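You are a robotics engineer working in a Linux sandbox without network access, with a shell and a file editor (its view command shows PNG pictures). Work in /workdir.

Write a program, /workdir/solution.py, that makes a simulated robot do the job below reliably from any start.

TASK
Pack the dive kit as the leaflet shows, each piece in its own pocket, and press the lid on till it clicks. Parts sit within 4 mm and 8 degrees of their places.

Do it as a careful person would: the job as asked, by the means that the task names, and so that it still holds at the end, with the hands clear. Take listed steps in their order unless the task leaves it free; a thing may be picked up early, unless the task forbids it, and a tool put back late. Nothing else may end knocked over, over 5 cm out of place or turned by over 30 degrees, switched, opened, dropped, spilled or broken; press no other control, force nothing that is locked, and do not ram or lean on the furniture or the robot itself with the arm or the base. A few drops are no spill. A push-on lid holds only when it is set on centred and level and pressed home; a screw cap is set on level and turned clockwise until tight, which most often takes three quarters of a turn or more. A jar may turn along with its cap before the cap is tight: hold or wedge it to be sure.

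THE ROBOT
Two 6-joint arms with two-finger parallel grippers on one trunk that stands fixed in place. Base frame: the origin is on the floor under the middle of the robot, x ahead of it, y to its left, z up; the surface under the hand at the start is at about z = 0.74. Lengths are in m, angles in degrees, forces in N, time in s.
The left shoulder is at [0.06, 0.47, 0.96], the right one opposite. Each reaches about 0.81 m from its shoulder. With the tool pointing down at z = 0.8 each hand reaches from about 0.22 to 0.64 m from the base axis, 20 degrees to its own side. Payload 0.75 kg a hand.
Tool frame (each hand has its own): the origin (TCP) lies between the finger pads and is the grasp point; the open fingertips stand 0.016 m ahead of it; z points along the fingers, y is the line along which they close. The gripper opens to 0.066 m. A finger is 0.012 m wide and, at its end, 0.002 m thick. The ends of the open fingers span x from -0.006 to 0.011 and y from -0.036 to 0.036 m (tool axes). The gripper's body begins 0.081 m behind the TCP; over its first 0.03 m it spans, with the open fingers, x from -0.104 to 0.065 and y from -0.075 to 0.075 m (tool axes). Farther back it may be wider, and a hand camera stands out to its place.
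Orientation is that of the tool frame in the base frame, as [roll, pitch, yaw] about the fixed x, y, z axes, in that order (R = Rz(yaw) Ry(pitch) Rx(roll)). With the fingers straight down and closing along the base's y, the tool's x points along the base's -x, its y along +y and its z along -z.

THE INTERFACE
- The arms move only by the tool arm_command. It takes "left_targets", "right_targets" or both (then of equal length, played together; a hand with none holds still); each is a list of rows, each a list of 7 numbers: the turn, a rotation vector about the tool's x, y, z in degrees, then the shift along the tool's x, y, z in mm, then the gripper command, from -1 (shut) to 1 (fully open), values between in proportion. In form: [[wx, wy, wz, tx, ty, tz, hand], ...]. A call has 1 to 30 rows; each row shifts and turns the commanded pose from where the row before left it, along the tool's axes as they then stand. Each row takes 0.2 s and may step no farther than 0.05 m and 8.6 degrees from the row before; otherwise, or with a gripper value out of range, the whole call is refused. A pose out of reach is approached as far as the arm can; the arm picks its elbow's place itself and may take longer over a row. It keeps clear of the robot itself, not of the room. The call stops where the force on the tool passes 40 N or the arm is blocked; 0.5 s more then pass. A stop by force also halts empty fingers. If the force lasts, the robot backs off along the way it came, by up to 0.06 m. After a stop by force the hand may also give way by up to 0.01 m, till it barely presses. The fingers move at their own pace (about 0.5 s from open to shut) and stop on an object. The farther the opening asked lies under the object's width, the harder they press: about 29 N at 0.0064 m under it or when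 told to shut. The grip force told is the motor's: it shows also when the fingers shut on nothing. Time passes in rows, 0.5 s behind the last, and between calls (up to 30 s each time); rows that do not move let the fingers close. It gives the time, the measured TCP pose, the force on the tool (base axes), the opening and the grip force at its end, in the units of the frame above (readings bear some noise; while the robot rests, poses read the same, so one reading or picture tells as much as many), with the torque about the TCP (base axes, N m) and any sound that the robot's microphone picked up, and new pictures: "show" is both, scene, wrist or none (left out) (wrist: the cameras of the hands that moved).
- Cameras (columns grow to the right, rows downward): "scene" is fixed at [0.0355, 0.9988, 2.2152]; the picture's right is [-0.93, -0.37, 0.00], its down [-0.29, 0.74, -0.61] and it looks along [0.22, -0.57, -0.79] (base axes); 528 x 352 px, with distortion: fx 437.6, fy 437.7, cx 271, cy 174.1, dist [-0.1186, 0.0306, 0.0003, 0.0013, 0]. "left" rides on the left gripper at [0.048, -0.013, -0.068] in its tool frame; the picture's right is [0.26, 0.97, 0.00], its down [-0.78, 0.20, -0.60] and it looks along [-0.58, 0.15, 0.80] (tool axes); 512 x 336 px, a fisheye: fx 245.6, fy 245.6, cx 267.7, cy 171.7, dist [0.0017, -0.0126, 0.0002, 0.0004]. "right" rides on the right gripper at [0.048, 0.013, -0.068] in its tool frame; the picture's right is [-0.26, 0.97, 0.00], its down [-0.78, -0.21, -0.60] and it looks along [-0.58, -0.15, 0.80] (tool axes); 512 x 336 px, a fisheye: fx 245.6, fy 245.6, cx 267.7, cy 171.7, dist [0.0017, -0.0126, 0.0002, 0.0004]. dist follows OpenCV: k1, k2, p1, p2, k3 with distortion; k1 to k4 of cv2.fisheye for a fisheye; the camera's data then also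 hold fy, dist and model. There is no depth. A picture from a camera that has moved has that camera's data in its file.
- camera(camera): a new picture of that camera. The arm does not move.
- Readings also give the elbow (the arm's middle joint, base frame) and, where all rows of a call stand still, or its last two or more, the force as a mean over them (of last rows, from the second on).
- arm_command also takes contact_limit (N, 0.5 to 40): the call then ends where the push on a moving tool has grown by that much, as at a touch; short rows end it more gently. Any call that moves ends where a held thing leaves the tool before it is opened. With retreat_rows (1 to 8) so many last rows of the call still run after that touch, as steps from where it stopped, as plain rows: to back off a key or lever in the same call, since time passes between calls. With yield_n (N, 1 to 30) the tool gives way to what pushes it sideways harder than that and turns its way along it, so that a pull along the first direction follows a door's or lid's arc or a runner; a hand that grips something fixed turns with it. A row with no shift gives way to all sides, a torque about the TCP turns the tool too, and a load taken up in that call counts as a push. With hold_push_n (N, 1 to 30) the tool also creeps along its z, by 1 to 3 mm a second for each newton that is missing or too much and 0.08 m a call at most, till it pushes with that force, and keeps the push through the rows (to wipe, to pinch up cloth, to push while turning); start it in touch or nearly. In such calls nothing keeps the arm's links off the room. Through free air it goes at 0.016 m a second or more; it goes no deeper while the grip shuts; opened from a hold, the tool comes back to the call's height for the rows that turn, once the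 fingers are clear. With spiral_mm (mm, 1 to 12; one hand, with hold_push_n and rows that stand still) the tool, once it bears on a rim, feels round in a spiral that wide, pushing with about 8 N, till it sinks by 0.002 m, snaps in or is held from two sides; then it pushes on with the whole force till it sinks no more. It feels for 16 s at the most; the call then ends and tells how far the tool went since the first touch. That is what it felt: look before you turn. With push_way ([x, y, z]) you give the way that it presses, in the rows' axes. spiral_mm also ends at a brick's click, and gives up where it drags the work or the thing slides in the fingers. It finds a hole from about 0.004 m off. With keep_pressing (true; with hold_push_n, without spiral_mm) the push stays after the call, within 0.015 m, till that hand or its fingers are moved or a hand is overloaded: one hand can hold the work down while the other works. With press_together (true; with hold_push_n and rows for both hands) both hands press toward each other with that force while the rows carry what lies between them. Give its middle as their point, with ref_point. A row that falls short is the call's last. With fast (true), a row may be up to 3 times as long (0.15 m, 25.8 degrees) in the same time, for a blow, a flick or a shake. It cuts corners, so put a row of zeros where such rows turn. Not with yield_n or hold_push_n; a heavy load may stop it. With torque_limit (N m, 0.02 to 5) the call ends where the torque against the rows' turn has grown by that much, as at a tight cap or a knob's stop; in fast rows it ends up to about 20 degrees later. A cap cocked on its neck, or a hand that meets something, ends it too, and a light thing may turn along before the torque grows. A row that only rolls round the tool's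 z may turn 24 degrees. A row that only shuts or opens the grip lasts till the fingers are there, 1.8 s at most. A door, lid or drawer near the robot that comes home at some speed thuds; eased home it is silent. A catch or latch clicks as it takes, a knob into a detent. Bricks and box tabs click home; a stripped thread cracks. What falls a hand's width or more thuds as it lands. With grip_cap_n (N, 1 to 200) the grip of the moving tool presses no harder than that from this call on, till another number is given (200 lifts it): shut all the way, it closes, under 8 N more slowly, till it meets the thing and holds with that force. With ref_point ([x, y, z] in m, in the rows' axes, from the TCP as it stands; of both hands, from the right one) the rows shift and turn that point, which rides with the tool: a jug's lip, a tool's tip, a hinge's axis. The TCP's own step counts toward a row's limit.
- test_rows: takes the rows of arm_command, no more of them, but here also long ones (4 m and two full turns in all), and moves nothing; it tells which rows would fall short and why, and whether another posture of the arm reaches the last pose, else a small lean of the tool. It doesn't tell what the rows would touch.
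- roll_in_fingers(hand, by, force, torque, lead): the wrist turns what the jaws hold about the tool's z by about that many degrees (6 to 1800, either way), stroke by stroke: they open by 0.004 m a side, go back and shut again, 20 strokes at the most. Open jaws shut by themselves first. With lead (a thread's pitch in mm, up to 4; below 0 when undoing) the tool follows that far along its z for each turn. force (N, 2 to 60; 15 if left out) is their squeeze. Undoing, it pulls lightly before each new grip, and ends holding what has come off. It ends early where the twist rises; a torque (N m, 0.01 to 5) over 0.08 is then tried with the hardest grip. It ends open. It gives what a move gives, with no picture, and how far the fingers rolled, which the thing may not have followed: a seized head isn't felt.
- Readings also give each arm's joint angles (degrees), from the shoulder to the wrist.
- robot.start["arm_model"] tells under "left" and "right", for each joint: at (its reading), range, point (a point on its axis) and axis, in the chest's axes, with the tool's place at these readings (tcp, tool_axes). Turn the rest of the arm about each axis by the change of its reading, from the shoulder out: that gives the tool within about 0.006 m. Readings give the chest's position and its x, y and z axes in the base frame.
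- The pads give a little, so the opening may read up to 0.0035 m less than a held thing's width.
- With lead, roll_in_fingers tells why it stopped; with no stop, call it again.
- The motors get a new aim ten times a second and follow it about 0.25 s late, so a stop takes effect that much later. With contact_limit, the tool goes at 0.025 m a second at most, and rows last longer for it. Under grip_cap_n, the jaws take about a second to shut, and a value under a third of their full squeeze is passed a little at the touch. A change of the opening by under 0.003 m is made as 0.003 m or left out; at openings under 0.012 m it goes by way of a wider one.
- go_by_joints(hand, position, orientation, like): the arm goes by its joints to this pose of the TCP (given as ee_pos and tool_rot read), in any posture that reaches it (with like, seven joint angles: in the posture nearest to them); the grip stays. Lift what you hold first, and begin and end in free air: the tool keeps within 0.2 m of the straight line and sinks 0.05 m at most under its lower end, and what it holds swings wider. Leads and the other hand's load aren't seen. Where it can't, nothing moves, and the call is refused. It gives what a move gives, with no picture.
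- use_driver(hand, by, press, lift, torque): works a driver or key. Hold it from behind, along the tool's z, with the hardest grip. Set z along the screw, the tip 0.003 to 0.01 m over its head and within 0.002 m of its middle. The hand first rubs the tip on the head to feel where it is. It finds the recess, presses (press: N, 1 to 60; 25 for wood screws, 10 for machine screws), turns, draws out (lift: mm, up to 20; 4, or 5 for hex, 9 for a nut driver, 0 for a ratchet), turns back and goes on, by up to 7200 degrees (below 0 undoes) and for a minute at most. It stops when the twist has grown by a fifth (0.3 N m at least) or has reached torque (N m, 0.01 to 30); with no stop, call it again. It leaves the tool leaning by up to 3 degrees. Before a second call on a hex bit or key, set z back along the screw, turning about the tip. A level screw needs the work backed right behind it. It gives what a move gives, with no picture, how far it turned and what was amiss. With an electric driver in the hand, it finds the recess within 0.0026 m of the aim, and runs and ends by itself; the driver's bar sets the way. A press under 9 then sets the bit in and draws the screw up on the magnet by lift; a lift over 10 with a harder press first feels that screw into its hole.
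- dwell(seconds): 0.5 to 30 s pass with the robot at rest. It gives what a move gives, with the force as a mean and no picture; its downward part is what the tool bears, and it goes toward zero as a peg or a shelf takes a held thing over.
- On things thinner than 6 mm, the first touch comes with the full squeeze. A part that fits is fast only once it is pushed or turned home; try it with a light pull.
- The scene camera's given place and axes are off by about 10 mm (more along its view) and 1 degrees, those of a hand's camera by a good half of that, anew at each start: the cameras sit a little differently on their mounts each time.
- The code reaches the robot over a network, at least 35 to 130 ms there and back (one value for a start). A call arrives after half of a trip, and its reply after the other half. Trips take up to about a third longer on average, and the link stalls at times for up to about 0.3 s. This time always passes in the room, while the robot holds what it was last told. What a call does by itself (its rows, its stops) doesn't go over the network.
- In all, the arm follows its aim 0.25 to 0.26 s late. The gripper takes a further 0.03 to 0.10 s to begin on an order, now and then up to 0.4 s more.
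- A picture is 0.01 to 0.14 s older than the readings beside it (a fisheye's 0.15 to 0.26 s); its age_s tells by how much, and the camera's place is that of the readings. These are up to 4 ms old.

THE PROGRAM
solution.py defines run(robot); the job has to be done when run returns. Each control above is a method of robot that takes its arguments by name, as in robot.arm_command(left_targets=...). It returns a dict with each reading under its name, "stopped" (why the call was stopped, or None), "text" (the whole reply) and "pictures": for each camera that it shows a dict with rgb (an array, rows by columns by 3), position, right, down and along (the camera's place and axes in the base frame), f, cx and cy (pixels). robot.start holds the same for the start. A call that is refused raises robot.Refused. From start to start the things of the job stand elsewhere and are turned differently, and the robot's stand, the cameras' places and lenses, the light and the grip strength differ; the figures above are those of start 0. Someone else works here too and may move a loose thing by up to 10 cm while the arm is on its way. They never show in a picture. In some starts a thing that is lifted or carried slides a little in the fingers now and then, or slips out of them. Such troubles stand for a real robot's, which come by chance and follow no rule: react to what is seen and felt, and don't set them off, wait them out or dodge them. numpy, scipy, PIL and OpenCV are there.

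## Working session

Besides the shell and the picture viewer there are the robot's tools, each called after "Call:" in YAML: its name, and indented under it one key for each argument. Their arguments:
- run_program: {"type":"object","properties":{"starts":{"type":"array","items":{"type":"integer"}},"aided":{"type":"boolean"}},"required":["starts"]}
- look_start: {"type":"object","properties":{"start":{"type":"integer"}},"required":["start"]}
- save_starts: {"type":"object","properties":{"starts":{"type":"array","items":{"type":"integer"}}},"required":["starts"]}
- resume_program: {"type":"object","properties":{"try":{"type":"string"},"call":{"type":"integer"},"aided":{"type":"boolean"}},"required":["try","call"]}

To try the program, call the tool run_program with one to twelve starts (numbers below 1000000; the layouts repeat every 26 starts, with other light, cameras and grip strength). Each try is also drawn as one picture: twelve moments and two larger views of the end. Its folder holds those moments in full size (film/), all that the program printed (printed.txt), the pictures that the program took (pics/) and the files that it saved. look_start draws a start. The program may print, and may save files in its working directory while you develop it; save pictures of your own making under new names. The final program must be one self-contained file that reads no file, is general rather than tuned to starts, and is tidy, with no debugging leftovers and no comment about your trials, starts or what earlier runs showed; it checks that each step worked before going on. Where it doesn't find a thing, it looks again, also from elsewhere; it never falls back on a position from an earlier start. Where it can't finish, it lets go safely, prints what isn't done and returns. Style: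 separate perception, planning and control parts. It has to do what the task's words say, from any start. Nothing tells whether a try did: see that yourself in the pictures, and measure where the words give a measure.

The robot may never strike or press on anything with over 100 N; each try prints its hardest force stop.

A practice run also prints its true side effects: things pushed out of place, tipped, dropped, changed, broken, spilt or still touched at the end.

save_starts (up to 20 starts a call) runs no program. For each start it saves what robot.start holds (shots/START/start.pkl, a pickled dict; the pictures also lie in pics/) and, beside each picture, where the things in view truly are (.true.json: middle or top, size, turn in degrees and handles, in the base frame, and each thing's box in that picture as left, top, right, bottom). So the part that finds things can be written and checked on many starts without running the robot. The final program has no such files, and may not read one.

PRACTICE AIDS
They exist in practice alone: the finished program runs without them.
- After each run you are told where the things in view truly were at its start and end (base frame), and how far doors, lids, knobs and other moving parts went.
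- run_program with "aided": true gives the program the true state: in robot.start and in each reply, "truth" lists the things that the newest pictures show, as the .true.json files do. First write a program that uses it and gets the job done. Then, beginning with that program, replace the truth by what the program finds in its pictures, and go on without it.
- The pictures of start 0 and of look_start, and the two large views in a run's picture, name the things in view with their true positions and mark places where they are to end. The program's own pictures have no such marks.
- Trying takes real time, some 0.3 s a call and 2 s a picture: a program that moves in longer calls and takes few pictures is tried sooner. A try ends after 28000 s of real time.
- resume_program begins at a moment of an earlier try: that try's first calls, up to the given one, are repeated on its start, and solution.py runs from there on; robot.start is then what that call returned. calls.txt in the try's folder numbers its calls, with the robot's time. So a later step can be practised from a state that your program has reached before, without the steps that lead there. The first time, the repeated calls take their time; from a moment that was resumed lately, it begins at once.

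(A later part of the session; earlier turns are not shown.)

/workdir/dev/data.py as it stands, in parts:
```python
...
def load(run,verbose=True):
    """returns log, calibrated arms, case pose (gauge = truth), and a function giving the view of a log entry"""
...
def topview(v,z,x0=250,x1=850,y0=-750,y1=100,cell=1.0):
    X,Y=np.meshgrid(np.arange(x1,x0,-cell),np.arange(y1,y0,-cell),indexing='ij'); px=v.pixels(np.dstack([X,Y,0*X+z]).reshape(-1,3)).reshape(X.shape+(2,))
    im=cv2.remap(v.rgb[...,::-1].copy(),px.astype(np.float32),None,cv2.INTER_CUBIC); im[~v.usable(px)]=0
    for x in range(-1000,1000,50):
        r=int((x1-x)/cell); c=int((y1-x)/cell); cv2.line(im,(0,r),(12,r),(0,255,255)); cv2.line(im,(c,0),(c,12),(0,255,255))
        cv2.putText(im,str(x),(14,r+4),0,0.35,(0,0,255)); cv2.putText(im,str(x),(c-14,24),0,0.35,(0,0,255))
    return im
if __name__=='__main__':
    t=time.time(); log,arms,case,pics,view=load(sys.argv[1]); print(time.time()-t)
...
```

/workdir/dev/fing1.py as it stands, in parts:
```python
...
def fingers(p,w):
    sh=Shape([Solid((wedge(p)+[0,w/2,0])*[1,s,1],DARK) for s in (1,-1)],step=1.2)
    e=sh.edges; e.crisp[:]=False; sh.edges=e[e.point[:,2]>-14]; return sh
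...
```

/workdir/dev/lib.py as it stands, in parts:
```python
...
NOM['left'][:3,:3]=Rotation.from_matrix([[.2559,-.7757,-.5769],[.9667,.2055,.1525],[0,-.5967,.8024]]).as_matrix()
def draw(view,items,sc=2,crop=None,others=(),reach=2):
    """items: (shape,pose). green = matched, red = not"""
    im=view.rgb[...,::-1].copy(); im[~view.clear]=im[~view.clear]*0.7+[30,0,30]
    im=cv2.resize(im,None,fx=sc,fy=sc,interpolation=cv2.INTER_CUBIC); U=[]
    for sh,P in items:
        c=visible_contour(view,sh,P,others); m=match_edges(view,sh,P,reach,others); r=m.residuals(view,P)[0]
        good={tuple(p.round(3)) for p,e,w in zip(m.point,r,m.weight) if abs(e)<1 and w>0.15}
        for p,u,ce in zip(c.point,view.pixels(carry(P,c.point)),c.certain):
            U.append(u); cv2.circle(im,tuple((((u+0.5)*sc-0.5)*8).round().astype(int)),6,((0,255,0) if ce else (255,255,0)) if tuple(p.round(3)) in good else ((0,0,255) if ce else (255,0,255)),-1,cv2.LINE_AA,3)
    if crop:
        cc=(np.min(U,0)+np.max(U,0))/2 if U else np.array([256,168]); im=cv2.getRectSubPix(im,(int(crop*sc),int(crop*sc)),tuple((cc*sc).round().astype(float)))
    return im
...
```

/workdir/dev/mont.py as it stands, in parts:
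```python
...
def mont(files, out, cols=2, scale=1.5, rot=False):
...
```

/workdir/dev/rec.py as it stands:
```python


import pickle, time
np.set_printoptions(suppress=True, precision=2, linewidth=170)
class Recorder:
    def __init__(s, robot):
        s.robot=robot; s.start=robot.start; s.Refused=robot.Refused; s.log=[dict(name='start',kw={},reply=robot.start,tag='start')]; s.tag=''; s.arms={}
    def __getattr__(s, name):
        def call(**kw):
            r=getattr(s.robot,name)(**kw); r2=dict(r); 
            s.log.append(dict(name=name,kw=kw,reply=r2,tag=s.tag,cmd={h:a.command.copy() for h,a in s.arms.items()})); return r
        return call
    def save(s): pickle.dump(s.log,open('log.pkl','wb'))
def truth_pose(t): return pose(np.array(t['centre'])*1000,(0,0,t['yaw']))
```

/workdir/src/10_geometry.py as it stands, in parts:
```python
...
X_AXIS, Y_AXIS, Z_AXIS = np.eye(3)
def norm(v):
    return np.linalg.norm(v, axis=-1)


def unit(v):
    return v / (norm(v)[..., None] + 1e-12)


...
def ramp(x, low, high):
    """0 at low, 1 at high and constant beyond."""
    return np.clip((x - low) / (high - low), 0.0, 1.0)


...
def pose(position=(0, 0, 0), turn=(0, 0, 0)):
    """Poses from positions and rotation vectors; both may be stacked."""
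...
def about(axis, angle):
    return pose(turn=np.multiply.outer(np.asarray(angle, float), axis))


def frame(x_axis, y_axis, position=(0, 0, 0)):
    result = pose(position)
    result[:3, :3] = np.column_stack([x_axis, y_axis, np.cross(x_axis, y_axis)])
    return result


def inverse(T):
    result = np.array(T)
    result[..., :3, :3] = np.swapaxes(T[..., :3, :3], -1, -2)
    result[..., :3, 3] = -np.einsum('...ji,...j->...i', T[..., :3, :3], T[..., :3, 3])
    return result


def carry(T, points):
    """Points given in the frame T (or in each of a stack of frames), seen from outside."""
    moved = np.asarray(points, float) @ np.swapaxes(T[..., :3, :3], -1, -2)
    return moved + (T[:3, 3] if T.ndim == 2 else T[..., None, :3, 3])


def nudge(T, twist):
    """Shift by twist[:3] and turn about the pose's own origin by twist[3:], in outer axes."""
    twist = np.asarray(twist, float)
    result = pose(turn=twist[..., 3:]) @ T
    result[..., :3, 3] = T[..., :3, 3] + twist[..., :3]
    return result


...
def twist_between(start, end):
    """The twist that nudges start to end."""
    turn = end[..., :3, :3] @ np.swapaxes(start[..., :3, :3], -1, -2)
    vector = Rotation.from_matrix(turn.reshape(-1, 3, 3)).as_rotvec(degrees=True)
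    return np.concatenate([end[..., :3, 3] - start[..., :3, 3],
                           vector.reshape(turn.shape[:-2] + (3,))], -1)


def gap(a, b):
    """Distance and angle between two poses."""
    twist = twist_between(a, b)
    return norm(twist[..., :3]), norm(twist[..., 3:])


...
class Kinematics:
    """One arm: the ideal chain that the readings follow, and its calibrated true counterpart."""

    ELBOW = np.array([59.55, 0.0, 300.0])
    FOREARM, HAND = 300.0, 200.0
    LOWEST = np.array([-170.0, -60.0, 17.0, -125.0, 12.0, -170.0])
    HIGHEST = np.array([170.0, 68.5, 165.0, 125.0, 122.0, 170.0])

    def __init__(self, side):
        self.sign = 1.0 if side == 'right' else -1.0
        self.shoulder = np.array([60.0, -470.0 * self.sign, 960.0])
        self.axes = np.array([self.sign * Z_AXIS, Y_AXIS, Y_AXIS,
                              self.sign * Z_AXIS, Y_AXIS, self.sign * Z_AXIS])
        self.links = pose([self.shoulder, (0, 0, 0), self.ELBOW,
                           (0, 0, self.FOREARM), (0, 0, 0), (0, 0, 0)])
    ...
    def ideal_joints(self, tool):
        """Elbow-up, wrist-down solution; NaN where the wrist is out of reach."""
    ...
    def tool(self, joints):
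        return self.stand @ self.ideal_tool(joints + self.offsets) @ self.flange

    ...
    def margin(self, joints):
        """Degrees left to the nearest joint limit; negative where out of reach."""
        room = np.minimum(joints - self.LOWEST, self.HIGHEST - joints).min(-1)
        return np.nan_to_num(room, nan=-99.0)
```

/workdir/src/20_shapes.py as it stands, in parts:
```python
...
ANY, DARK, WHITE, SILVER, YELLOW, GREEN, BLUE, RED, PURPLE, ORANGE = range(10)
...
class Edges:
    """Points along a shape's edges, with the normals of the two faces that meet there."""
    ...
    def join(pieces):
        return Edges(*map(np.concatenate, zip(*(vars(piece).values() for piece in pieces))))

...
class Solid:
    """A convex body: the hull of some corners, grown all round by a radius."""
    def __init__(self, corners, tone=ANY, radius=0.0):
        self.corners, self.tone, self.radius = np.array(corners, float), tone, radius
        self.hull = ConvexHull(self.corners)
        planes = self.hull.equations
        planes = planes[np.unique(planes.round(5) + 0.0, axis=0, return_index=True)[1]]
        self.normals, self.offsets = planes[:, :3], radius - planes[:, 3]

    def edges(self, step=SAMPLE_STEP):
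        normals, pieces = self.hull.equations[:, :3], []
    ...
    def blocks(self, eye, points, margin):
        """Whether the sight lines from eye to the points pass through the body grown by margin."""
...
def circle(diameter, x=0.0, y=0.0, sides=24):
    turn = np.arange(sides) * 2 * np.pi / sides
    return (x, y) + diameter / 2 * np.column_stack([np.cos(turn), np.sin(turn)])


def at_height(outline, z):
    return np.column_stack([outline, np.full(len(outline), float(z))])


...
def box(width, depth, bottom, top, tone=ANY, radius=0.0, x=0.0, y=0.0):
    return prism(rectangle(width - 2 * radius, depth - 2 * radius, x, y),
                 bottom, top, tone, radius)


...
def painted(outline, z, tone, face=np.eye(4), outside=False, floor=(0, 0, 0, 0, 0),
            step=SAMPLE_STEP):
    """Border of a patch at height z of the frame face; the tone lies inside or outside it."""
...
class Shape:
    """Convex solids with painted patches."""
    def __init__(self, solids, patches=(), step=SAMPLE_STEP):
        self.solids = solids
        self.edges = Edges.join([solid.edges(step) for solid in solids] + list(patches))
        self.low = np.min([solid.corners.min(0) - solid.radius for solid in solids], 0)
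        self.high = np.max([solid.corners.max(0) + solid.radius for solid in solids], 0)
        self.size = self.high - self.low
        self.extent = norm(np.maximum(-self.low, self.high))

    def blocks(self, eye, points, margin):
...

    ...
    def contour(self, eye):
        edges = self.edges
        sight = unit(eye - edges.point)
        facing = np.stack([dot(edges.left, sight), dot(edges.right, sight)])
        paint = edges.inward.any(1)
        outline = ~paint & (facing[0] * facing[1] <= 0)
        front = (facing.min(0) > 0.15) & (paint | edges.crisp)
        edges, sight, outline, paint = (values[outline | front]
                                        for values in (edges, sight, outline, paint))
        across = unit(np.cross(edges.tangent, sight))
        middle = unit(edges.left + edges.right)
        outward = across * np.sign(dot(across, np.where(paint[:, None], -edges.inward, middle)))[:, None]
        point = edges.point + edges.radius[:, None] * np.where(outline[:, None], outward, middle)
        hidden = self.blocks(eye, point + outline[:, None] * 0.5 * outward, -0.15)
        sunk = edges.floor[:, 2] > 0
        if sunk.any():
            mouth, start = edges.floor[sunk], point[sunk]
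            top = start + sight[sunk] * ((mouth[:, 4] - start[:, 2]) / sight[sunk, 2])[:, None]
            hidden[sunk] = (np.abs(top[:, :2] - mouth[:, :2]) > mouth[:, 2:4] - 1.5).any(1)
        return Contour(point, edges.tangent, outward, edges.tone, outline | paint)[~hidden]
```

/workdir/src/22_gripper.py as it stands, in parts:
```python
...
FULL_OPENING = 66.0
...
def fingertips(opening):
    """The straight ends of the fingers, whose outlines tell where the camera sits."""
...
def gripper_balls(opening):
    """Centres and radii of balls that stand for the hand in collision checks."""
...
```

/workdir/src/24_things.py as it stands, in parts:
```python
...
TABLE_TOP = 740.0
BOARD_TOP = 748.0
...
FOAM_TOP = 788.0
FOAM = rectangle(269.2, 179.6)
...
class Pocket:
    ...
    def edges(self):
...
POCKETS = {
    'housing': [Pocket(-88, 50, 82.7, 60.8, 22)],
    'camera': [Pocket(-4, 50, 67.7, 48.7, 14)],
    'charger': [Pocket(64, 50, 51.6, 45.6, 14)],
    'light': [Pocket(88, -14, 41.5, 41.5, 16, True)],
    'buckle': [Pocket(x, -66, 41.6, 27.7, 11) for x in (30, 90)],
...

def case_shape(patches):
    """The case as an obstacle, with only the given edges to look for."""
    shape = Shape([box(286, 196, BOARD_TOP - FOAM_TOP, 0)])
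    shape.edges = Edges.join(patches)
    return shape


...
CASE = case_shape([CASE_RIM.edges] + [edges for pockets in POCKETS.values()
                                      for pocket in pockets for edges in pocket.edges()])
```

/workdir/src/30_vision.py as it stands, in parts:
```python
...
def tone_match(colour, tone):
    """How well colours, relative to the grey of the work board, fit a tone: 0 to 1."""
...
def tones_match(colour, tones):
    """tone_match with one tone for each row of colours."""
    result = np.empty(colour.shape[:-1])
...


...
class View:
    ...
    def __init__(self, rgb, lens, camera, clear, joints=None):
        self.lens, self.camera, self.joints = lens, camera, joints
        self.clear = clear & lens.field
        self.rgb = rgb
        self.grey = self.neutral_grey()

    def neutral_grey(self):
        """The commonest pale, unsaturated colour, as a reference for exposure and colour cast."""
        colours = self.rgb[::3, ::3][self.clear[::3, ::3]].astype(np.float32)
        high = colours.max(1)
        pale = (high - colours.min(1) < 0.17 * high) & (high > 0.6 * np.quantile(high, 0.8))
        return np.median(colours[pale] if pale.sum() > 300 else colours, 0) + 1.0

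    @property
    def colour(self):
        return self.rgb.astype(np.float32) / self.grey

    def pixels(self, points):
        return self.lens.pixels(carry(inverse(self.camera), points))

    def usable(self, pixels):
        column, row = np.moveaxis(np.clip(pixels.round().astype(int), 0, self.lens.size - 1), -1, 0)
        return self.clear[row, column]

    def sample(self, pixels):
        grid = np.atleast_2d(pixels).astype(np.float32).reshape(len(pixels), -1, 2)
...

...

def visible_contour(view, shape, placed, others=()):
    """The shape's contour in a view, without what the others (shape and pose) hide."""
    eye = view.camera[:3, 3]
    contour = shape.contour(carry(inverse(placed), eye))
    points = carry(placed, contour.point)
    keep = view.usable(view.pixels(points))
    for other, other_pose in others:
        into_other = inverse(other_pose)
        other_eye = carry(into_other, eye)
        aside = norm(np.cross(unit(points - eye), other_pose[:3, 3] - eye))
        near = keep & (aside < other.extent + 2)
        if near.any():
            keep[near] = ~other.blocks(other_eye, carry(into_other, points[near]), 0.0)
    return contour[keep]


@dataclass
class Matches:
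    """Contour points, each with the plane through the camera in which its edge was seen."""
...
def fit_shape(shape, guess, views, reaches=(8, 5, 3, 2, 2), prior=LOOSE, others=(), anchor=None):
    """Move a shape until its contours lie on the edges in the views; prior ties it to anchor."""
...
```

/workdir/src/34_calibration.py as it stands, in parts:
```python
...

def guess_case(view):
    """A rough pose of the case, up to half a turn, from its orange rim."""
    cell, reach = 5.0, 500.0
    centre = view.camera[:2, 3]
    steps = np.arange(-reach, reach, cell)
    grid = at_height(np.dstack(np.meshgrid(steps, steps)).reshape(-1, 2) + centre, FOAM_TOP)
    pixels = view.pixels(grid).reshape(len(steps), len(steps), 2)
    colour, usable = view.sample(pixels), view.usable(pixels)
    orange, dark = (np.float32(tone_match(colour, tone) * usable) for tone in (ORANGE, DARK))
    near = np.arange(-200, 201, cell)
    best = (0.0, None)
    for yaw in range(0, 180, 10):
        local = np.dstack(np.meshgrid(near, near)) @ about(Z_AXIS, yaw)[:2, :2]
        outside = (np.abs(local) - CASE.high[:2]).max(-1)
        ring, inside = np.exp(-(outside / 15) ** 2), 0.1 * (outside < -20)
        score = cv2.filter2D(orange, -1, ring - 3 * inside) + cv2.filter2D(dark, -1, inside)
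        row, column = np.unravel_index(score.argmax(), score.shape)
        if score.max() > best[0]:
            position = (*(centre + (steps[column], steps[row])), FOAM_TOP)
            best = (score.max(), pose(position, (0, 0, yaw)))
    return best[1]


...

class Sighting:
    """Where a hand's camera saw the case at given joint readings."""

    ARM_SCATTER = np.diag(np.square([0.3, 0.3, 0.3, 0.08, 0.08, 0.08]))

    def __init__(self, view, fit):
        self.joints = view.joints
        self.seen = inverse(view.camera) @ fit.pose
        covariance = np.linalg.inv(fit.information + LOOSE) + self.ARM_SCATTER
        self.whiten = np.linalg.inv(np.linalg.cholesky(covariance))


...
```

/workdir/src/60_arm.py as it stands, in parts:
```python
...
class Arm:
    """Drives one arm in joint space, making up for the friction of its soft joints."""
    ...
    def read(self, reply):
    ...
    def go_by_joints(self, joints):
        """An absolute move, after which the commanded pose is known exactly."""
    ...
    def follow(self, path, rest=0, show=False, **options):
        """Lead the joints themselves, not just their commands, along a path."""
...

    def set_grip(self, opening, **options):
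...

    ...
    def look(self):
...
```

View /workdir/view/a.png

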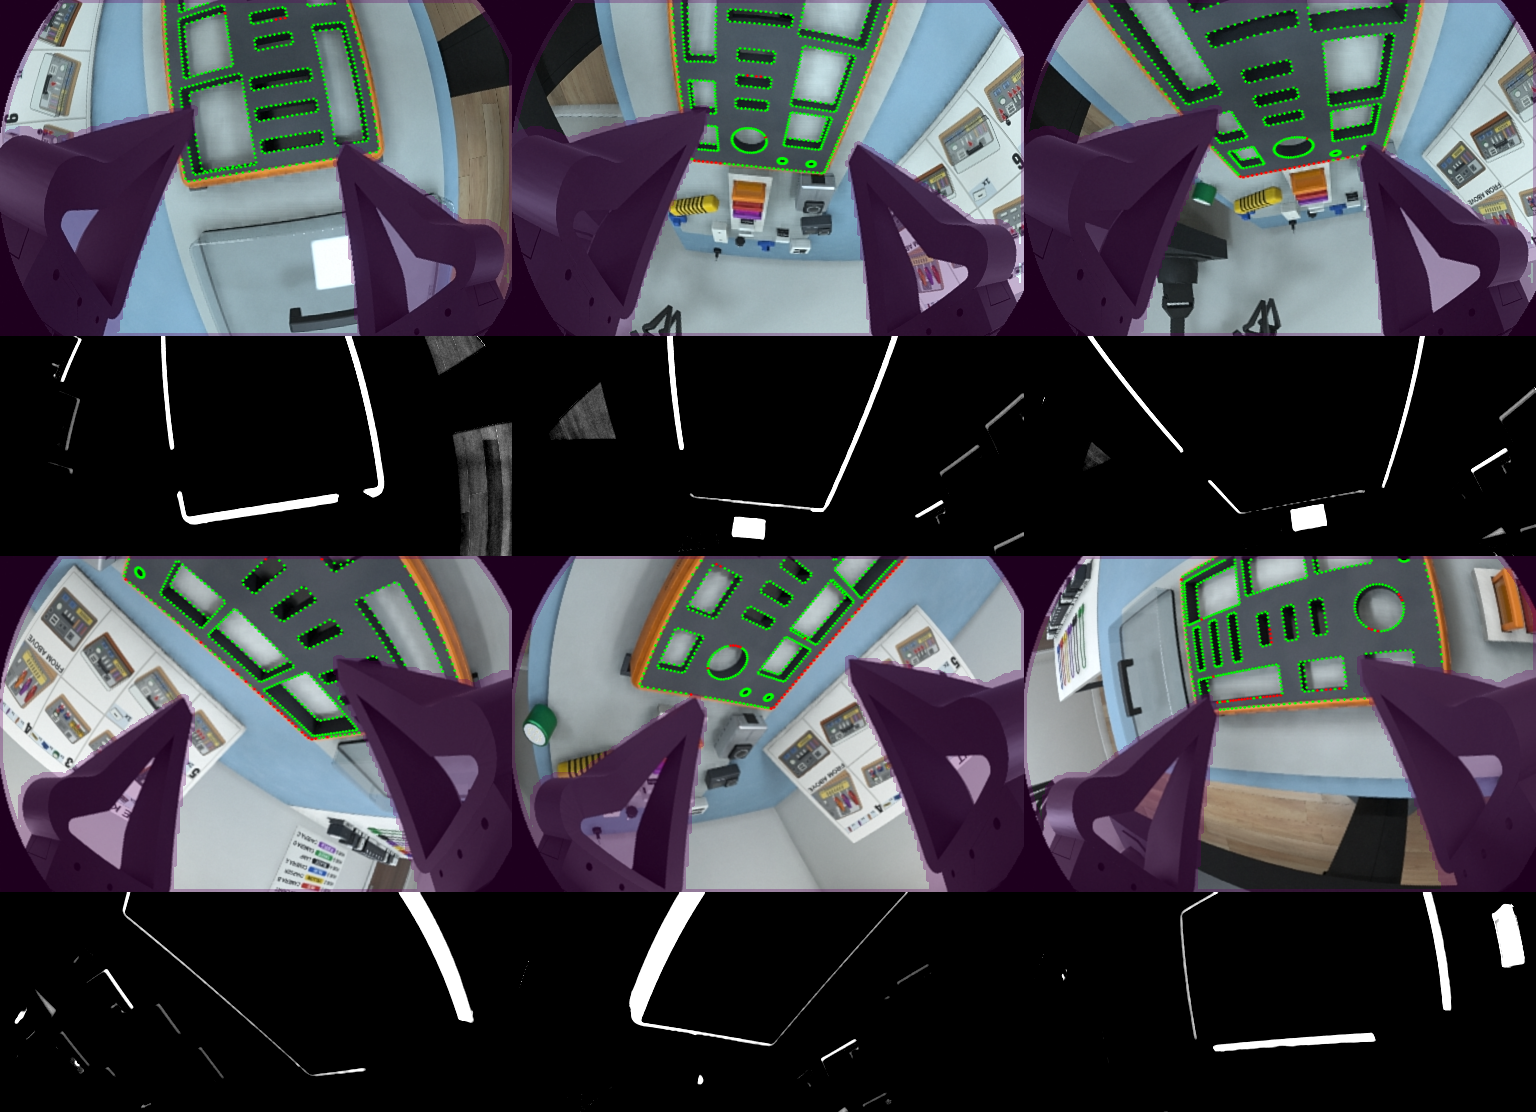

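```bash
cd /workdir && python - <<'E'
s=open('src/30_vision.py').read()
s=s.replace("""        self.rgb = rgb
        self.grey = self.neutral_grey()

    def neutral_grey(self):""","""        self.colour = rgb / self.neutral_grey(rgb)

    def neutral_grey(self, rgb):""")
s=s.replace("colours = self.rgb[::3, ::3]","colours = rgb[::3, ::3]")
s=s.replace("""    @property
    def colour(self):
        return self.rgb.astype(np.float32) / self.grey

""","")
s+='''

def score_poses(shape, candidates, shifts, views, width, others=()):
    """Share of the contour that has a fitting edge within width mm, for each pose and shift."""
    agreeing, expected = np.zeros((2, len(candidates), len(shifts)))
    for view, (index, placed) in itertools.product(views, enumerate(candidates)):
        contour = shape.contour(carry(inverse(placed), view.camera[:3, 3]))
        contour = contour[contour.certain]
        contour = contour[::len(contour.point) // 70 + 1]
        if not len(contour.point):
            continue
        points = carry(placed, contour.point)[:, None] + shifts
        across = (contour.outward @ placed[:3, :3].T * width)[:, None]
        pixels = view.pixels(np.stack([points - across, points + across], 1))
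        seen = view.usable(pixels).all(1) & ~hidden(view, points[:, len(shifts) // 2], others)[:, None]
        colour = view.sample(pixels)
        fitting = tones_match(colour, contour.tone)
        edge = ramp(norm(colour[:, 0] - colour[:, 1]), 0.05, 0.35)
        agreeing[index] += (seen * edge * fitting[:, 0] * (1 - 0.5 * fitting[:, 1])).sum(0)
        expected[index] += seen.sum(0)
    return agreeing / (expected + 12.0)


def level_shifts(reach, step):
    steps = np.arange(-int(reach / step), int(reach / step) + 1) * step
    return at_height(np.dstack(np.meshgrid(steps, steps)).reshape(-1, 2), 0)


def best_guesses(shape, candidates, shifts, views, width, count, others=()):
    """The most promising of the shifted candidates, as pairs of score and pose."""
    scores = score_poses(shape, candidates, shifts, views, width, others)
    order = np.argsort(-scores.max(1))[:count]
    return [(scores[index].max(), pose(shifts[scores[index].argmax()]) @ candidates[index])
            for index in order]
'''
a=s.index('def visible_contour'); b=s.index('@dataclass\nclass Matches')
s=s[:a]+'''def hidden(view, points, others):
    """Which points the others, pairs of a body and its pose, hide from the camera."""
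    eye = view.camera[:3, 3]
    result = np.zeros(len(points), bool)
    for body, placed in others:
        near = norm(np.cross(unit(points - eye), placed[:3, 3] - eye)) < body.extent + 2
        if near.any():
            into_body = inverse(placed)
            result[near] |= body.blocks(carry(into_body, eye), carry(into_body, points[near]), 0.0)
    return result


def visible_contour(view, shape, placed, others=()):
    contour = shape.contour(carry(inverse(placed), view.camera[:3, 3]))
    points = carry(placed, contour.point)
    return contour[view.usable(view.pixels(points)) & ~hidden(view, points, others)]


'''+s[b:]
open('src/30_vision.py','w').write(s)
s=open('src/20_shapes.py').read()
s=s.replace("""        self.normals, self.offsets = planes[:, :3], radius - planes[:, 3]
""","""        self.normals, self.offsets = planes[:, :3], radius - planes[:, 3]
        self.extent = norm(self.corners).max() + radius
""")
s=s.replace("self.extent = norm(np.maximum(-self.low, self.high))","self.extent = max(solid.extent for solid in solids)")
s=s.replace("hidden = self.blocks","covered = self.blocks").replace("hidden[sunk]","covered[sunk]").replace("[~hidden]","[~covered]")
open('src/20_shapes.py','w').write(s)
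s=open('src/24_things.py').read()
a=s.index('def case_shape')
s=s[:a]+'''CASE = Shape([box(286, 196, BOARD_TOP - FOAM_TOP, 0)])
CASE.edges = Edges.join([painted(FOAM, 0, DARK, step=6)] + [
    edges for pockets in POCKETS.values() for pocket in pockets for edges in pocket.edges()])

# The furniture around the case's cradle, in the case's frame.
TABLE = box(3000, 3000, -500, TABLE_TOP - FOAM_TOP)
BOARD = box(880, 330, TABLE_TOP - FOAM_TOP, BOARD_TOP - FOAM_TOP, x=50, y=-18)
SIDE_WALL = box(400, 3000, -500, 1000, x=870)
LEAFLET = Solid([(x, y + lean, z) for x, y in ((-160, 275), (285, 208), (285, 500), (-160, 500))
                 for z, lean in ((-50, 0), (230, 60))])
'''
open('src/24_things.py','w').write(s)
s=open('src/34_calibration.py').read()
a=s.index('def guess_case'); b=s.index('class Sighting')
s=s[:a]+'''def find_case(view):
    """Search a view for a dark rectangle in an orange rim, and fit the case to it."""
    cell, centre = 5.0, view.camera[:3, 3] * (1, 1, 0) + (0, 0, FOAM_TOP)
    grid = centre + level_shifts(500, cell)
    pixels = view.pixels(grid).reshape(2 * (int(np.sqrt(len(grid))),) + (2,))
    colour, usable = view.sample(pixels), view.usable(pixels)
    orange, dark = (np.float32(tone_match(colour, tone) * usable) for tone in (ORANGE, DARK))
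    near = level_shifts(200, cell).reshape(81, 81, 3)
    guesses = []
    for yaw in range(0, 180, 10):
        outside = (np.abs(near @ about(Z_AXIS, yaw)[:3, :3]) - CASE.high)[..., :2].max(-1)
        ring, inside = np.exp(-(outside / 15) ** 2), 0.2 * (outside < -15)
        score = cv2.filter2D(orange, -1, ring - 3 * inside) + cv2.filter2D(dark, -1, inside)
        guesses.append((score.max(), pose(grid[score.argmax()], (0, 0, yaw))))
    guesses.sort(key=lambda guess: -guess[0])
    return max((acquire_case(view, guess @ about(Z_AXIS, turn))
                for _, guess in guesses[:3] for turn in (0, 180)), key=lambda fit: fit.quality)


def acquire_case(view, guess):
    """Fit the case in a view whose camera pose may be some degrees off."""
    fit = fit_shape(CASE, guess, [view])
    if fit.quality < 0.8:
        candidates = [nudge(guess, (0, 0, rise, 0, 0, turn))
                      for rise in (-16, 0, 16) for turn in (-6, -3, 0, 3, 6)]
        for _, start in best_guesses(CASE, candidates, level_shifts(40, 4), [view], 4, 4):
            fit = max(fit, fit_shape(CASE, start, [view], (10, 8, 6, 4, 3, 2, 2)),
                      key=lambda other: other.quality)
    return fit


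'''+s[b:]
open('src/34_calibration.py','w').write(s)
s=open('dev/lib.py').read()
s=s.replace("im=view.rgb[...,::-1].copy();","im=bgr(view);").replace("def draw(","def bgr(view): return np.clip(view.colour[...,::-1]*165,0,255).astype(np.uint8).copy()\ndef draw(")
open('dev/lib.py','w').write(s)
s=open('dev/data.py').read()
s=s.replace("v.rgb[...,::-1].copy()","bgr(v)"); s=s[:s.index("if __name__")]
open('dev/data.py','w').write(s)
s=open('src/10_geometry.py').read().replace("122.0, 170.0","106.0, 170.0"); open('src/10_geometry.py','w').write(s)
E
cat > src/40_motion.py <<'E'


# ======================================================================
# Planning: clearance, routes and viewpoints
# ======================================================================

POINTING_DOWN = frame(-X_AXIS, Y_AXIS)


def clearance(tools, balls, obstacles, enough=60.0):
    """For each tool pose, the least distance between the balls and the obstacles."""
    centres, radii = balls
    points = carry(tools, centres)
    low, high = points.min((0, 1)), points.max((0, 1))
    result = np.full(len(tools), enough)
    for body, placed in obstacles:
        origin = placed[:3, 3]
        if norm(origin - np.clip(origin, low, high)) < body.extent + radii.max() + enough:
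            distance = body.distance((points - origin) @ placed[:3, :3]) - radii
            result = np.minimum(result, distance.min(1))
    return result


def joint_line(kinematics, start, end):
    """Joint values from start (left out) to end, a row's length apart."""
    distance, angle = gap(kinematics.tool(start), kinematics.tool(end))
    count = int(max(distance / 30, angle / 6, np.abs(end - start).max() / 7)) + 1
    return np.linspace(start, end, count + 1)[1:]


def tool_line(kinematics, start, end, step=8.0):
    """Joint values that take the tool along a straight line from start (left out) to end."""
    twist = twist_between(start, end)
    count = int(max(norm(twist[:3]) / step, norm(twist[3:]) / 4)) + 1
    return kinematics.joints(nudge(start, np.outer(np.arange(1, count + 1) / count, twist)))


DETOURS = sorted((np.array([waist, -lift, fold, 0, 0, 0]) for waist in (0, -6, 6, -12, 12)
                  for lift, fold in ((0, 0), (3, 0), (6, 0), (10, 0), (15, 0), (16, 14), (26, 22))),
                 key=lambda detour: np.abs(detour).sum())


def plan_route(kinematics, start, end, balls, obstacles, wanted=25.0):
    """A path in joint space that bends up and aside just enough to keep its distance."""
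    line = joint_line(kinematics, start, end)
    if len(line) < 3:
        return line
    share = np.arange(1, len(line) + 1) / len(line)
    bulge = ramp(np.minimum(share, 1 - share), 0, max(0.25, 1.5 / len(line)))
    at_ends = clearance(kinematics.tool(np.array([start, end])), balls, obstacles)
    needed = np.minimum(wanted, np.interp(share, (0, 1), at_ends) - 3 + wanted * bulge)
    best, best_spare = line, -np.inf
    for detour in DETOURS:
        path = line + np.outer(bulge, detour)
        if kinematics.margin(path[:-1]).min() < min(0, kinematics.margin(start)):
            continue
        spare = (clearance(kinematics.tool(path), balls, obstacles) - needed).min()
        if spare > best_spare:
            best, best_spare = path, spare
        if spare >= 0:
            break
    return best


def tool_orientations(tilts=(15, 30, 45)):
    leans = [np.eye(4)] + [about(Z_AXIS, way) @ about(Y_AXIS, -tilt) @ about(Z_AXIS, -way)
                           for tilt in tilts for way in range(0, 360, 45)]
    return np.array([lean @ about(Z_AXIS, yaw) @ POINTING_DOWN
                     for lean in leans for yaw in range(0, 360, 20)])


ORIENTATIONS = tool_orientations()


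def viewpoints(arm, target, distance, obstacles, room=45.0, angle=18.0):
    """Joint values from which the camera has the target at a distance, just ahead of the fingertips.

    The angle is measured from the tool's axis towards the fingers. Also returns the sight lines.
    """
    sight = about(Y_AXIS, -angle)[:3, 2]
    tools = ORIENTATIONS.copy()
    tools[:, :3, 3] = target - tools[:, :3, :3] @ (arm.mount[:3, 3] + distance * sight)
    joints = arm.kinematics.joints(tools)
    sights = tools[:, :3, :3] @ sight
    good = (arm.kinematics.margin(joints) > 6) & (np.abs(joints[:, 3]) < 80) & (sights[:, 2] < -0.5)
    if good.any():
        good[good] = clearance(tools[good], gripper_balls(FULL_OPENING), obstacles, room + 1) > room
    return joints[good], sights[good]


def most_varied(features, count, first=0):
    """Indices of rows that lie as far from each other as may be."""
    chosen = [first]
    while len(chosen) < min(count, len(features)):
        chosen.append(np.min([norm(features - features[index]) for index in chosen], 0).argmax())
    return chosen
E
cat > dev/e6.py <<'E'
def run(robot):
    R=Recorder(robot); arms={h:Arm(R,h) for h in ('left','right')}; R.arms=arms
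    truth=robot.start['truth']; rng=np.random.default_rng(1)
    case=np.array([t for t in truth if t['name']=='red filter'][0]['centre'])*1000+[10,240,14]; C=pose(case,(0,0,-90))
    OB=[(b,C) for b in (box(3000,3000,-500,0),SIDE_WALL,LEAFLET)]
    def travel(a,q,show=False): a.follow(plan_route(a.kinematics,a.joints,q,gripper_balls(66),OB,45),rest=3 if show else 0,show=show)
    def tour(arm,Q):
        Q=list(Q)
        while Q: travel(arm,Q.pop(int(np.argmin([np.abs(q-arm.joints).max() for q in Q]))),True)
    try:
        home={h:arms[h].kinematics.ideal_joints(pose((360,380*(1 if h=='left' else -1),980))@about(Y_AXIS,-15)@POINTING_DOWN) for h in arms}
        for h,a in arms.items():
            R.tag='sync'; a.go_by_joints(home[h])
            R.tag='finger'; a.look()
            for w in (40,16): a.set_grip(w); a.look()
            a.set_grip(66)
        for h,a in arms.items():
            R.tag='case'; sg=1 if h=='left' else -1
            Q=np.vstack([viewpoints(a,case+[0,25*sg,0],d,OB,59,24)[0] for d in (170,230)]); Q=Q[np.abs(Q[:,5])<130]
            tour(a,Q[most_varied(Q*[3,3,2,1,1,0.5],9)])
            if h=='left':
                R.tag='lid'; lid=np.array([t for t in truth if 'lid' in t['name']][0]['centre'])*1000
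                for d,n in ((270,3),(170,3)):
                    Q,S=viewpoints(a,lid+[0,0,25],d,OB,59,24); tour(a,Q[most_varied(S,n)])
            else:
                R.tag='survey'
                for x,y in ((400,-150),(620,-220),(660,-350),(600,-500),(400,-500),(400,-330)):
                    Q,S=viewpoints(a,case*[1,1,0]+[x-510,y-30,750],280,OB,59,20); T=a.kinematics.tool(Q); travel(a,Q[(norm(S-[0.3,0,-1])+norm(T[:,:3,0]+[1,0,0])*0.5).argmin()],True)
                for i,t in enumerate(sorted(truth,key=lambda t:np.arctan2(t['centre'][1]+.47,t['centre'][0]-.06))):
                    if 'lid' in t['name'] or t['name'] in('orange filter','purple filter'): continue
                    R.tag='part %s %s'%(t['name'],t['centre'])
                    for d in (150,175,200,240):
                        Q,S=viewpoints(a,np.array(t['centre'])*1000,d,OB,33)
                        if len(Q)>8: break
                    if len(Q): tour(a,Q[most_varied(S,4,rng.integers(len(Q)))])
            R.tag='steps'
            for tg in ((380,0,860),(500,60*sg,860),(450,330*sg,860)):
                Q,S=viewpoints(a,np.array(tg)-[0,0,60],150,OB); q=Q[rng.integers(len(Q))]; travel(a,q); T=a.kinematics.tool(q)
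                for k in range(20):
                    q=a.kinematics.joints(nudge(T,np.r_[rng.uniform(-8,8,2),rng.uniform(0,25),0,0,0]))
                    if a.kinematics.margin(q)>0: a.follow(np.linspace(a.joints,q,3)[1:])
            travel(a,home[h])
    finally:
        R.save()
E
cat > dev/t5.py <<'E'
import sys; sys.path.insert(0,'dev')
from data import *
log,arms,case,pics,view=load('009_start0')
for h in arms:
    a=arms[h]; a.kinematics=Kinematics(h); t=time.time(); print([round(find_case(view(l,h)).quality,2) for l in pics('case',h)],time.time()-t)
E
python dev/t5.py; dev/build.sh dev/rec.py dev/e6.py
```

```text
left mount [ 1.63 -0.56 -5.41  0.02 -0.35  0.34] 0.97 case [0.99 0.99 0.98 0.99 0.99 0.98 0.98 0.99 0.95 0.98]
right mount [-1.8   1.92 -5.1  -0.82 -0.43 -0.16] 0.93 case [0.99 0.99 0.96 0.98 0.97 0.9  0.95 0.96 0.98 0.95]
misfit [0.45 0.5  0.23 0.36 0.48 0.37 0.6  0.38 0.52 0.47 0.48 0.52 0.46 0.38 0.47 0.65 0.53 0.74 0.44 0.56]
left [ 0.05  0.31  0.19 -0.26 -2.2   3.24] [-6.83 -0.3   1.48 -0.01 -0.28 -0.  ] [ 1.37 -0.21 -0.09 -0.47  0.14 -0.03]
right [ 1.14  0.07  0.09 -3.96 -2.71  2.03] [-8.48  3.44 -0.33 -0.14 -0.16  0.03] [ 1.34  0.28 -0.1   0.39  0.39  0.02]
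[np.float64(0.99), np.float64(0.99), np.float64(0.98), np.float64(0.99), np.float64(0.99), np.float64(0.98), np.float64(0.98), np.float64(0.99), np.float64(0.4), np.float64(0.98)] 22.357937812805176
[np.float64(0.99), np.float64(0.15), np.float64(0.62), np.float64(0.79), np.float64(0.97), np.float64(0.18), np.float64(0.17), np.float64(0.96), np.float64(0.98), np.float64(0.95)] 20.6223726272583
```

Call:
run_program:
  starts: [0,9,13]
  aided: true

```text
start 0: the program ran to its end; ended at 533 s after 232 calls; force stops 0; side effects: none; picture: runs/010_start0/film.png
truly, at the start (base frame, m): silver housing middle [0.61, -0.19, 0.768], turned -85.0 degrees; kit camera middle [0.65, -0.32, 0.763], turned 18.0 degrees; twin charger middle [0.64, -0.449, 0.762], turned 1.0 degrees; yellow float middle [0.389, -0.279, 0.762], turned -156.0 degrees; green dive light middle [0.315, -0.2, 0.76], turned -167.0 degrees; blue buckle middle [0.337, -0.359, 0.761], turned -178.0 degrees; blue buckle middle [0.553, -0.474, 0.758], turned 36.0 degrees; red filter middle [0.5, -0.21, 0.774], turned 0.0 degrees; purple filter middle [0.5, -0.24, 0.774], turned 0.0 degrees; orange filter middle [0.5, -0.18, 0.774], turned 0.0 degrees; white battery middle [0.583, -0.376, 0.765], turned -4.0 degrees; white battery middle [0.5, -0.315, 0.769], turned 0.0 degrees; white battery middle [0.5, -0.345, 0.769], turned 0.0 degrees; black knob screw middle [0.411, -0.587, 0.762], turned 22.0 degrees; black knob screw middle [0.482, -0.464, 0.761], turned 173.0 degrees; clear case lid middle [0.475, 0.325, 0.779], turned 1.0 degrees
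truly, at the end (base frame, m): silver housing middle [0.61, -0.19, 0.768], turned -85.0 degrees; kit camera middle [0.65, -0.32, 0.763], turned 18.0 degrees; twin charger middle [0.64, -0.449, 0.762], turned 1.0 degrees; yellow float middle [0.389, -0.279, 0.762], turned -156.0 degrees; green dive light middle [0.315, -0.2, 0.76], turned -167.0 degrees; blue buckle middle [0.337, -0.359, 0.761], turned -178.0 degrees; blue buckle middle [0.553, -0.474, 0.758], turned 36.0 degrees; red filter middle [0.5, -0.21, 0.774], turned 0.0 degrees; purple filter middle [0.5, -0.24, 0.774], turned 0.0 degrees; orange filter middle [0.5, -0.18, 0.774], turned 0.0 degrees; white battery middle [0.583, -0.376, 0.765], turned -4.0 degrees; white battery middle [0.5, -0.315, 0.769], turned 0.0 degrees; white battery middle [0.5, -0.345, 0.769], turned 0.0 degrees; black knob screw middle [0.411, -0.587, 0.762], turned 22.0 degrees; black knob screw middle [0.482, -0.464, 0.761], turned 173.0 degrees; clear case lid middle [0.495, 0.302, 0.779], turned 1.0 degrees

start 9: the program ran to its end; ended at 521 s after 233 calls; force stops 0; side effects: none; picture: runs/010_start9/film.png
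truly, at the start (base frame, m): silver housing middle [0.694, -0.168, 0.768], turned 11.0 degrees; kit camera middle [0.625, -0.301, 0.763], turned 82.0 degrees; twin charger middle [0.505, -0.561, 0.754], turned 149.0 degrees; yellow float middle [0.407, 0.017, 0.762], turned 116.0 degrees; green dive light middle [0.446, -0.313, 0.763], turned 149.0 degrees; blue buckle middle [0.605, -0.499, 0.753], turned -165.0 degrees; blue buckle middle [0.393, -0.227, 0.761], turned 0.0 degrees; red filter middle [0.55, -0.21, 0.774], turned 0.0 degrees; purple filter middle [0.55, -0.24, 0.774], turned 0.0 degrees; orange filter middle [0.55, -0.18, 0.774], turned 0.0 degrees; white battery middle [0.725, -0.412, 0.745], turned 87.0 degrees; white battery middle [0.55, -0.315, 0.769], turned 0.0 degrees; white battery middle [0.55, -0.345, 0.769], turned 0.0 degrees; black knob screw middle [0.431, -0.391, 0.761], turned -64.0 degrees; black knob screw middle [0.782, -0.411, 0.749], turned -15.0 degrees; clear case lid middle [0.55, 0.308, 0.779], turned 0.0 degrees
truly, at the end (base frame, m): silver housing middle [0.694, -0.168, 0.768], turned 11.0 degrees; kit camera middle [0.625, -0.301, 0.763], turned 82.0 degrees; twin charger middle [0.505, -0.561, 0.754], turned 149.0 degrees; yellow float middle [0.407, 0.017, 0.762], turned 116.0 degrees; green dive light middle [0.446, -0.313, 0.763], turned 149.0 degrees; blue buckle middle [0.605, -0.499, 0.753], turned -165.0 degrees; blue buckle middle [0.393, -0.227, 0.761], turned 0.0 degrees; red filter middle [0.55, -0.21, 0.774], turned 0.0 degrees; purple filter middle [0.55, -0.24, 0.774], turned 0.0 degrees; orange filter middle [0.55, -0.18, 0.774], turned 0.0 degrees; white battery middle [0.725, -0.412, 0.745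], turned 87.0 degrees; white battery middle [0.55, -0.315, 0.769], turned 0.0 degrees; white battery middle [0.55, -0.345, 0.769], turned 0.0 degrees; black knob screw middle [0.431, -0.391, 0.761], turned -64.0 degrees; black knob screw middle [0.782, -0.411, 0.749], turned -15.0 degrees; clear case lid middle [0.55, 0.308, 0.779], turned 0.0 degrees

start 13: the program ran to its end; ended at 544 s after 235 calls; force stops 0; side effects: none; picture: runs/010_start13/film.png
truly, at the start (base frame, m): silver housing middle [0.575, -0.257, 0.768], turned -82.0 degrees; kit camera middle [0.635, -0.443, 0.76], turned -36.0 degrees; twin charger middle [0.481, -0.526, 0.759], turned 100.0 degrees; yellow float middle [0.319, -0.207, 0.762], turned -8.0 degrees; green dive light middle [0.327, -0.571, 0.755], turned -113.0 degrees; blue buckle middle [0.288, -0.358, 0.761], turned -105.0 degrees; blue buckle middle [0.719, -0.338, 0.753], turned -145.0 degrees; red filter middle [0.45, -0.26, 0.774], turned 0.0 degrees; purple filter middle [0.45, -0.29, 0.774], turned 0.0 degrees; orange filter middle [0.45, -0.23, 0.774], turned 0.0 degrees; white battery middle [0.567, -0.542, 0.756], turned -72.0 degrees; white battery middle [0.398, -0.359, 0.765], turned -31.0 degrees; white battery middle [0.43, -0.44, 0.765], turned 100.0 degrees; black knob screw middle [0.339, -0.439, 0.761], turned 2.0 degrees; black knob screw middle [0.316, -0.268, 0.761], turned -61.0 degrees; clear case lid middle [0.45, 0.258, 0.779], turned 0.0 degrees
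truly, at the end (base frame, m): silver housing middle [0.575, -0.257, 0.768], turned -82.0 degrees; kit camera middle [0.635, -0.443, 0.76], turned -36.0 degrees; twin charger middle [0.481, -0.526, 0.759], turned 100.0 degrees; yellow float middle [0.319, -0.207, 0.762], turned -8.0 degrees; green dive light middle [0.327, -0.571, 0.755], turned -113.0 degrees; blue buckle middle [0.288, -0.358, 0.761], turned -105.0 degrees; blue buckle middle [0.719, -0.338, 0.753], turned -145.0 degrees; red filter middle [0.45, -0.26, 0.774], turned 0.0 degrees; purple filter middle [0.45, -0.29, 0.774], turned 0.0 degrees; orange filter middle [0.45, -0.23, 0.774], turned 0.0 degrees; white battery middle [0.567, -0.542, 0.756], turned -72.0 degrees; white battery middle [0.398, -0.359, 0.765], turned -31.0 degrees; white battery middle [0.43, -0.44, 0.765], turned 100.0 degrees; black knob screw middle [0.339, -0.439, 0.761], turned 2.0 degrees; black knob screw middle [0.316, -0.268, 0.761], turned -61.0 degrees; clear case lid middle [0.45, 0.258, 0.779], turned 0.0 degrees
```

```bash
cd /workdir && cat > dev/mkviews.py <<'E'
import sys; sys.path.insert(0,'dev')
from data import *
import re
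D={}
for s in (0,9,13):
    log,arms,case,pics,view=load(f'010_start{s}')
    T={str(t['centre']):t for t in log[0]['reply']['truth']}; P={}
    for l in pics('part','right'):
        t=T[re.search(r'\[.*\]',l['tag']).group()]; v=view(l,'right'); v.colour=v.colour.astype(np.float16); P.setdefault(l['tag'],(t,[]))[1].append(v)
    def half(V):
        for v in V: v.colour=v.colour.astype(np.float16)
        return V
    D[s]=dict(parts=list(P.values()),survey=half([view(l,'right') for l in pics('survey','right')]),lid=half([view(l,'left') for l in pics('lid','left')]),case=half([view(l,h) for h in arms for l in pics('case',h)]),casepose=case,truth=log[0]['reply']['truth'])
pickle.dump(D,open('dev/views.pkl','wb'))
E
python dev/mkviews.py; cat >> dev/data.py <<'E'
def views():
    D=pickle.load(open('/workdir/dev/views.pkl','rb'))
    for d in D.values():
        for v in d['survey']+d['lid']+d['case']+[v for t,V in d['parts'] for v in V]: v.colour=v.colour.astype(np.float32)
    return D
def crop(v,p,size,px=300):
    """pinhole re-rendering looking at p, z up"""
    e=v.camera[:3,3]; z=unit(p-e); x=unit(np.cross(z,Z_AXIS)); y=np.cross(z,x); g=np.linspace(-size/2,size/2,px)
    P=p+g[None,:,None]*x+g[:,None,None]*y; u=v.pixels(P.reshape(-1,3)).reshape(px,px,2).astype(np.float32)
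    return cv2.remap((np.clip(v.colour[...,::-1]/1.55,0,1)**0.7*255).astype(np.uint8),u,None,cv2.INTER_CUBIC)
def face(v,P,origin,ex,ey,w,h,sc=5):
    g=np.arange(-w/2,w/2,1/sc); k=np.arange(h/2,-h/2,-1/sc); X=np.array(origin)+g[None,:,None]*np.array(ex)+k[:,None,None]*np.array(ey)
    u=v.pixels(carry(P,X.reshape(-1,3))).reshape(X.shape[:2]+(2,)).astype(np.float32)
    im=cv2.remap((np.clip(v.colour[...,::-1]/1.55,0,1)**0.7*255).astype(np.uint8),u,None,cv2.INTER_CUBIC)
    for a in range(-200,201,10):
        c=int((a+w/2)*sc); r=int((h/2-a)*sc); col=(0,0,255) if a==0 else (0,255,255)
        cv2.line(im,(c,0),(c,7),col); cv2.line(im,(0,r),(7,r),col)
        for b in range(-200,201,10): cv2.circle(im,(c,int((h/2-b)*sc)),1,col if b==0 else (0,255,255),-1)
    return im
def tpose(t): return pose(np.array(t['centre'])*1000,(0,0,t['yaw']))
E
cat > dev/t5.py <<'E'
import sys; sys.path.insert(0,'dev')
from data import *
D=views(); ims=[]
for name,size in (('housing',115),('camera',95),('charger',80),('buckle',60),('screw',60)):
    for s in (0,9):
        t,V=[p for p in D[s]['parts'] if name in p[0]['name']][-1]
        ims+=[crop(v,np.array(t['centre'])*1000,size) for v in V[:3]]
mont(ims,'view/a.png',6,1)
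E
python dev/t5.py
```

```text
left mount [ 1.63 -0.57 -5.4   0.01 -0.35  0.33] 0.97 case [0.99 0.98 0.99 0.95 0.98 0.95 0.97 0.96 0.97]
right mount [-1.81  1.91 -5.11 -0.83 -0.43 -0.16] 0.94 case [0.98 0.96 0.98 0.95 0.98 0.96 0.96 0.95 0.96]
misfit [0.33 0.31 0.34 0.34 0.34 0.39 0.51 0.33 0.59 0.72 0.61 0.49 0.39 0.53 0.46 0.37 0.66 0.5 ]
left [ 0.08  0.18  0.17 -0.27 -2.15  3.29] [-6.81 -0.11  1.07  0.09 -0.23 -0.  ] [ 1.38 -0.14 -0.23 -0.5   0.17 -0.03]
right [ 1.19 -0.1   0.11 -3.9  -2.65  2.09] [-7.91  3.13 -0.32 -0.31 -0.12  0.03] [ 1.36  0.49 -0.05  0.41  0.34  0.02]
left mount [ 0.23 -2.57 -1.05  0.44 -0.14  0.24] 0.95 case [0.98 0.98 0.98 0.98 0.97 0.98 0.97 0.97 0.97]
right mount [-2.57 -3.16  5.76 -0.24  0.15  0.63] 0.93 case [0.96 0.96 0.96 0.98 0.97 0.97 0.95 0.96 0.94]
misfit [0.72 0.63 0.45 0.32 0.65 0.43 0.79 0.47 0.46 0.4  0.32 0.37 0.5  0.3  0.32 0.39 0.47 0.47]
left [ 1.19  0.41 -0.5  -3.41 -0.87 -2.39] [-5.09 -1.46 -0.19  0.2  -0.17 -0.03] [ 1.32 -0.15 -0.36 -0.81  0.2   0.02]
right [ 0.65 -0.42  0.05 -1.9  -0.85 -1.3 ] [-2.76  0.83 -1.11  0.05  0.32  0.02] [ 1.34  0.31 -0.78  0.42  0.25 -0.01]
left mount [ 0.07  1.5  -0.08  0.45 -0.29 -0.04] 0.97 case [0.98 0.97 0.95 0.99 0.97 0.98 0.97 0.93 0.97]
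right mount [-3.92 -0.04  0.25  0.09 -1.05 -0.1 ] 0.94 case [0.97 0.97 0.94 0.92 0.98 0.96 0.93 0.95 0.37]
misfit [0.5  0.3  0.23 0.49 0.24 0.45 0.45 0.48 0.37 0.48 0.39 0.48 0.27 0.35 0.57 0.61 0.59]
left [ 0.11 -0.15 -0.21 -0.51  0.63 -1.4 ] [ 0.98 -0.62  0.14 -0.01  0.29 -0.  ] [ 1.29 -0.17 -0.52 -0.44  0.25  0.01]
right [-0.54 -0.18 -0.19  2.04 -2.25  4.19] [-8.59 -2.97  0.37  0.13  0.23 -0.01] [ 1.35  0.34 -0.35  0.47  0.26  0.03]
```

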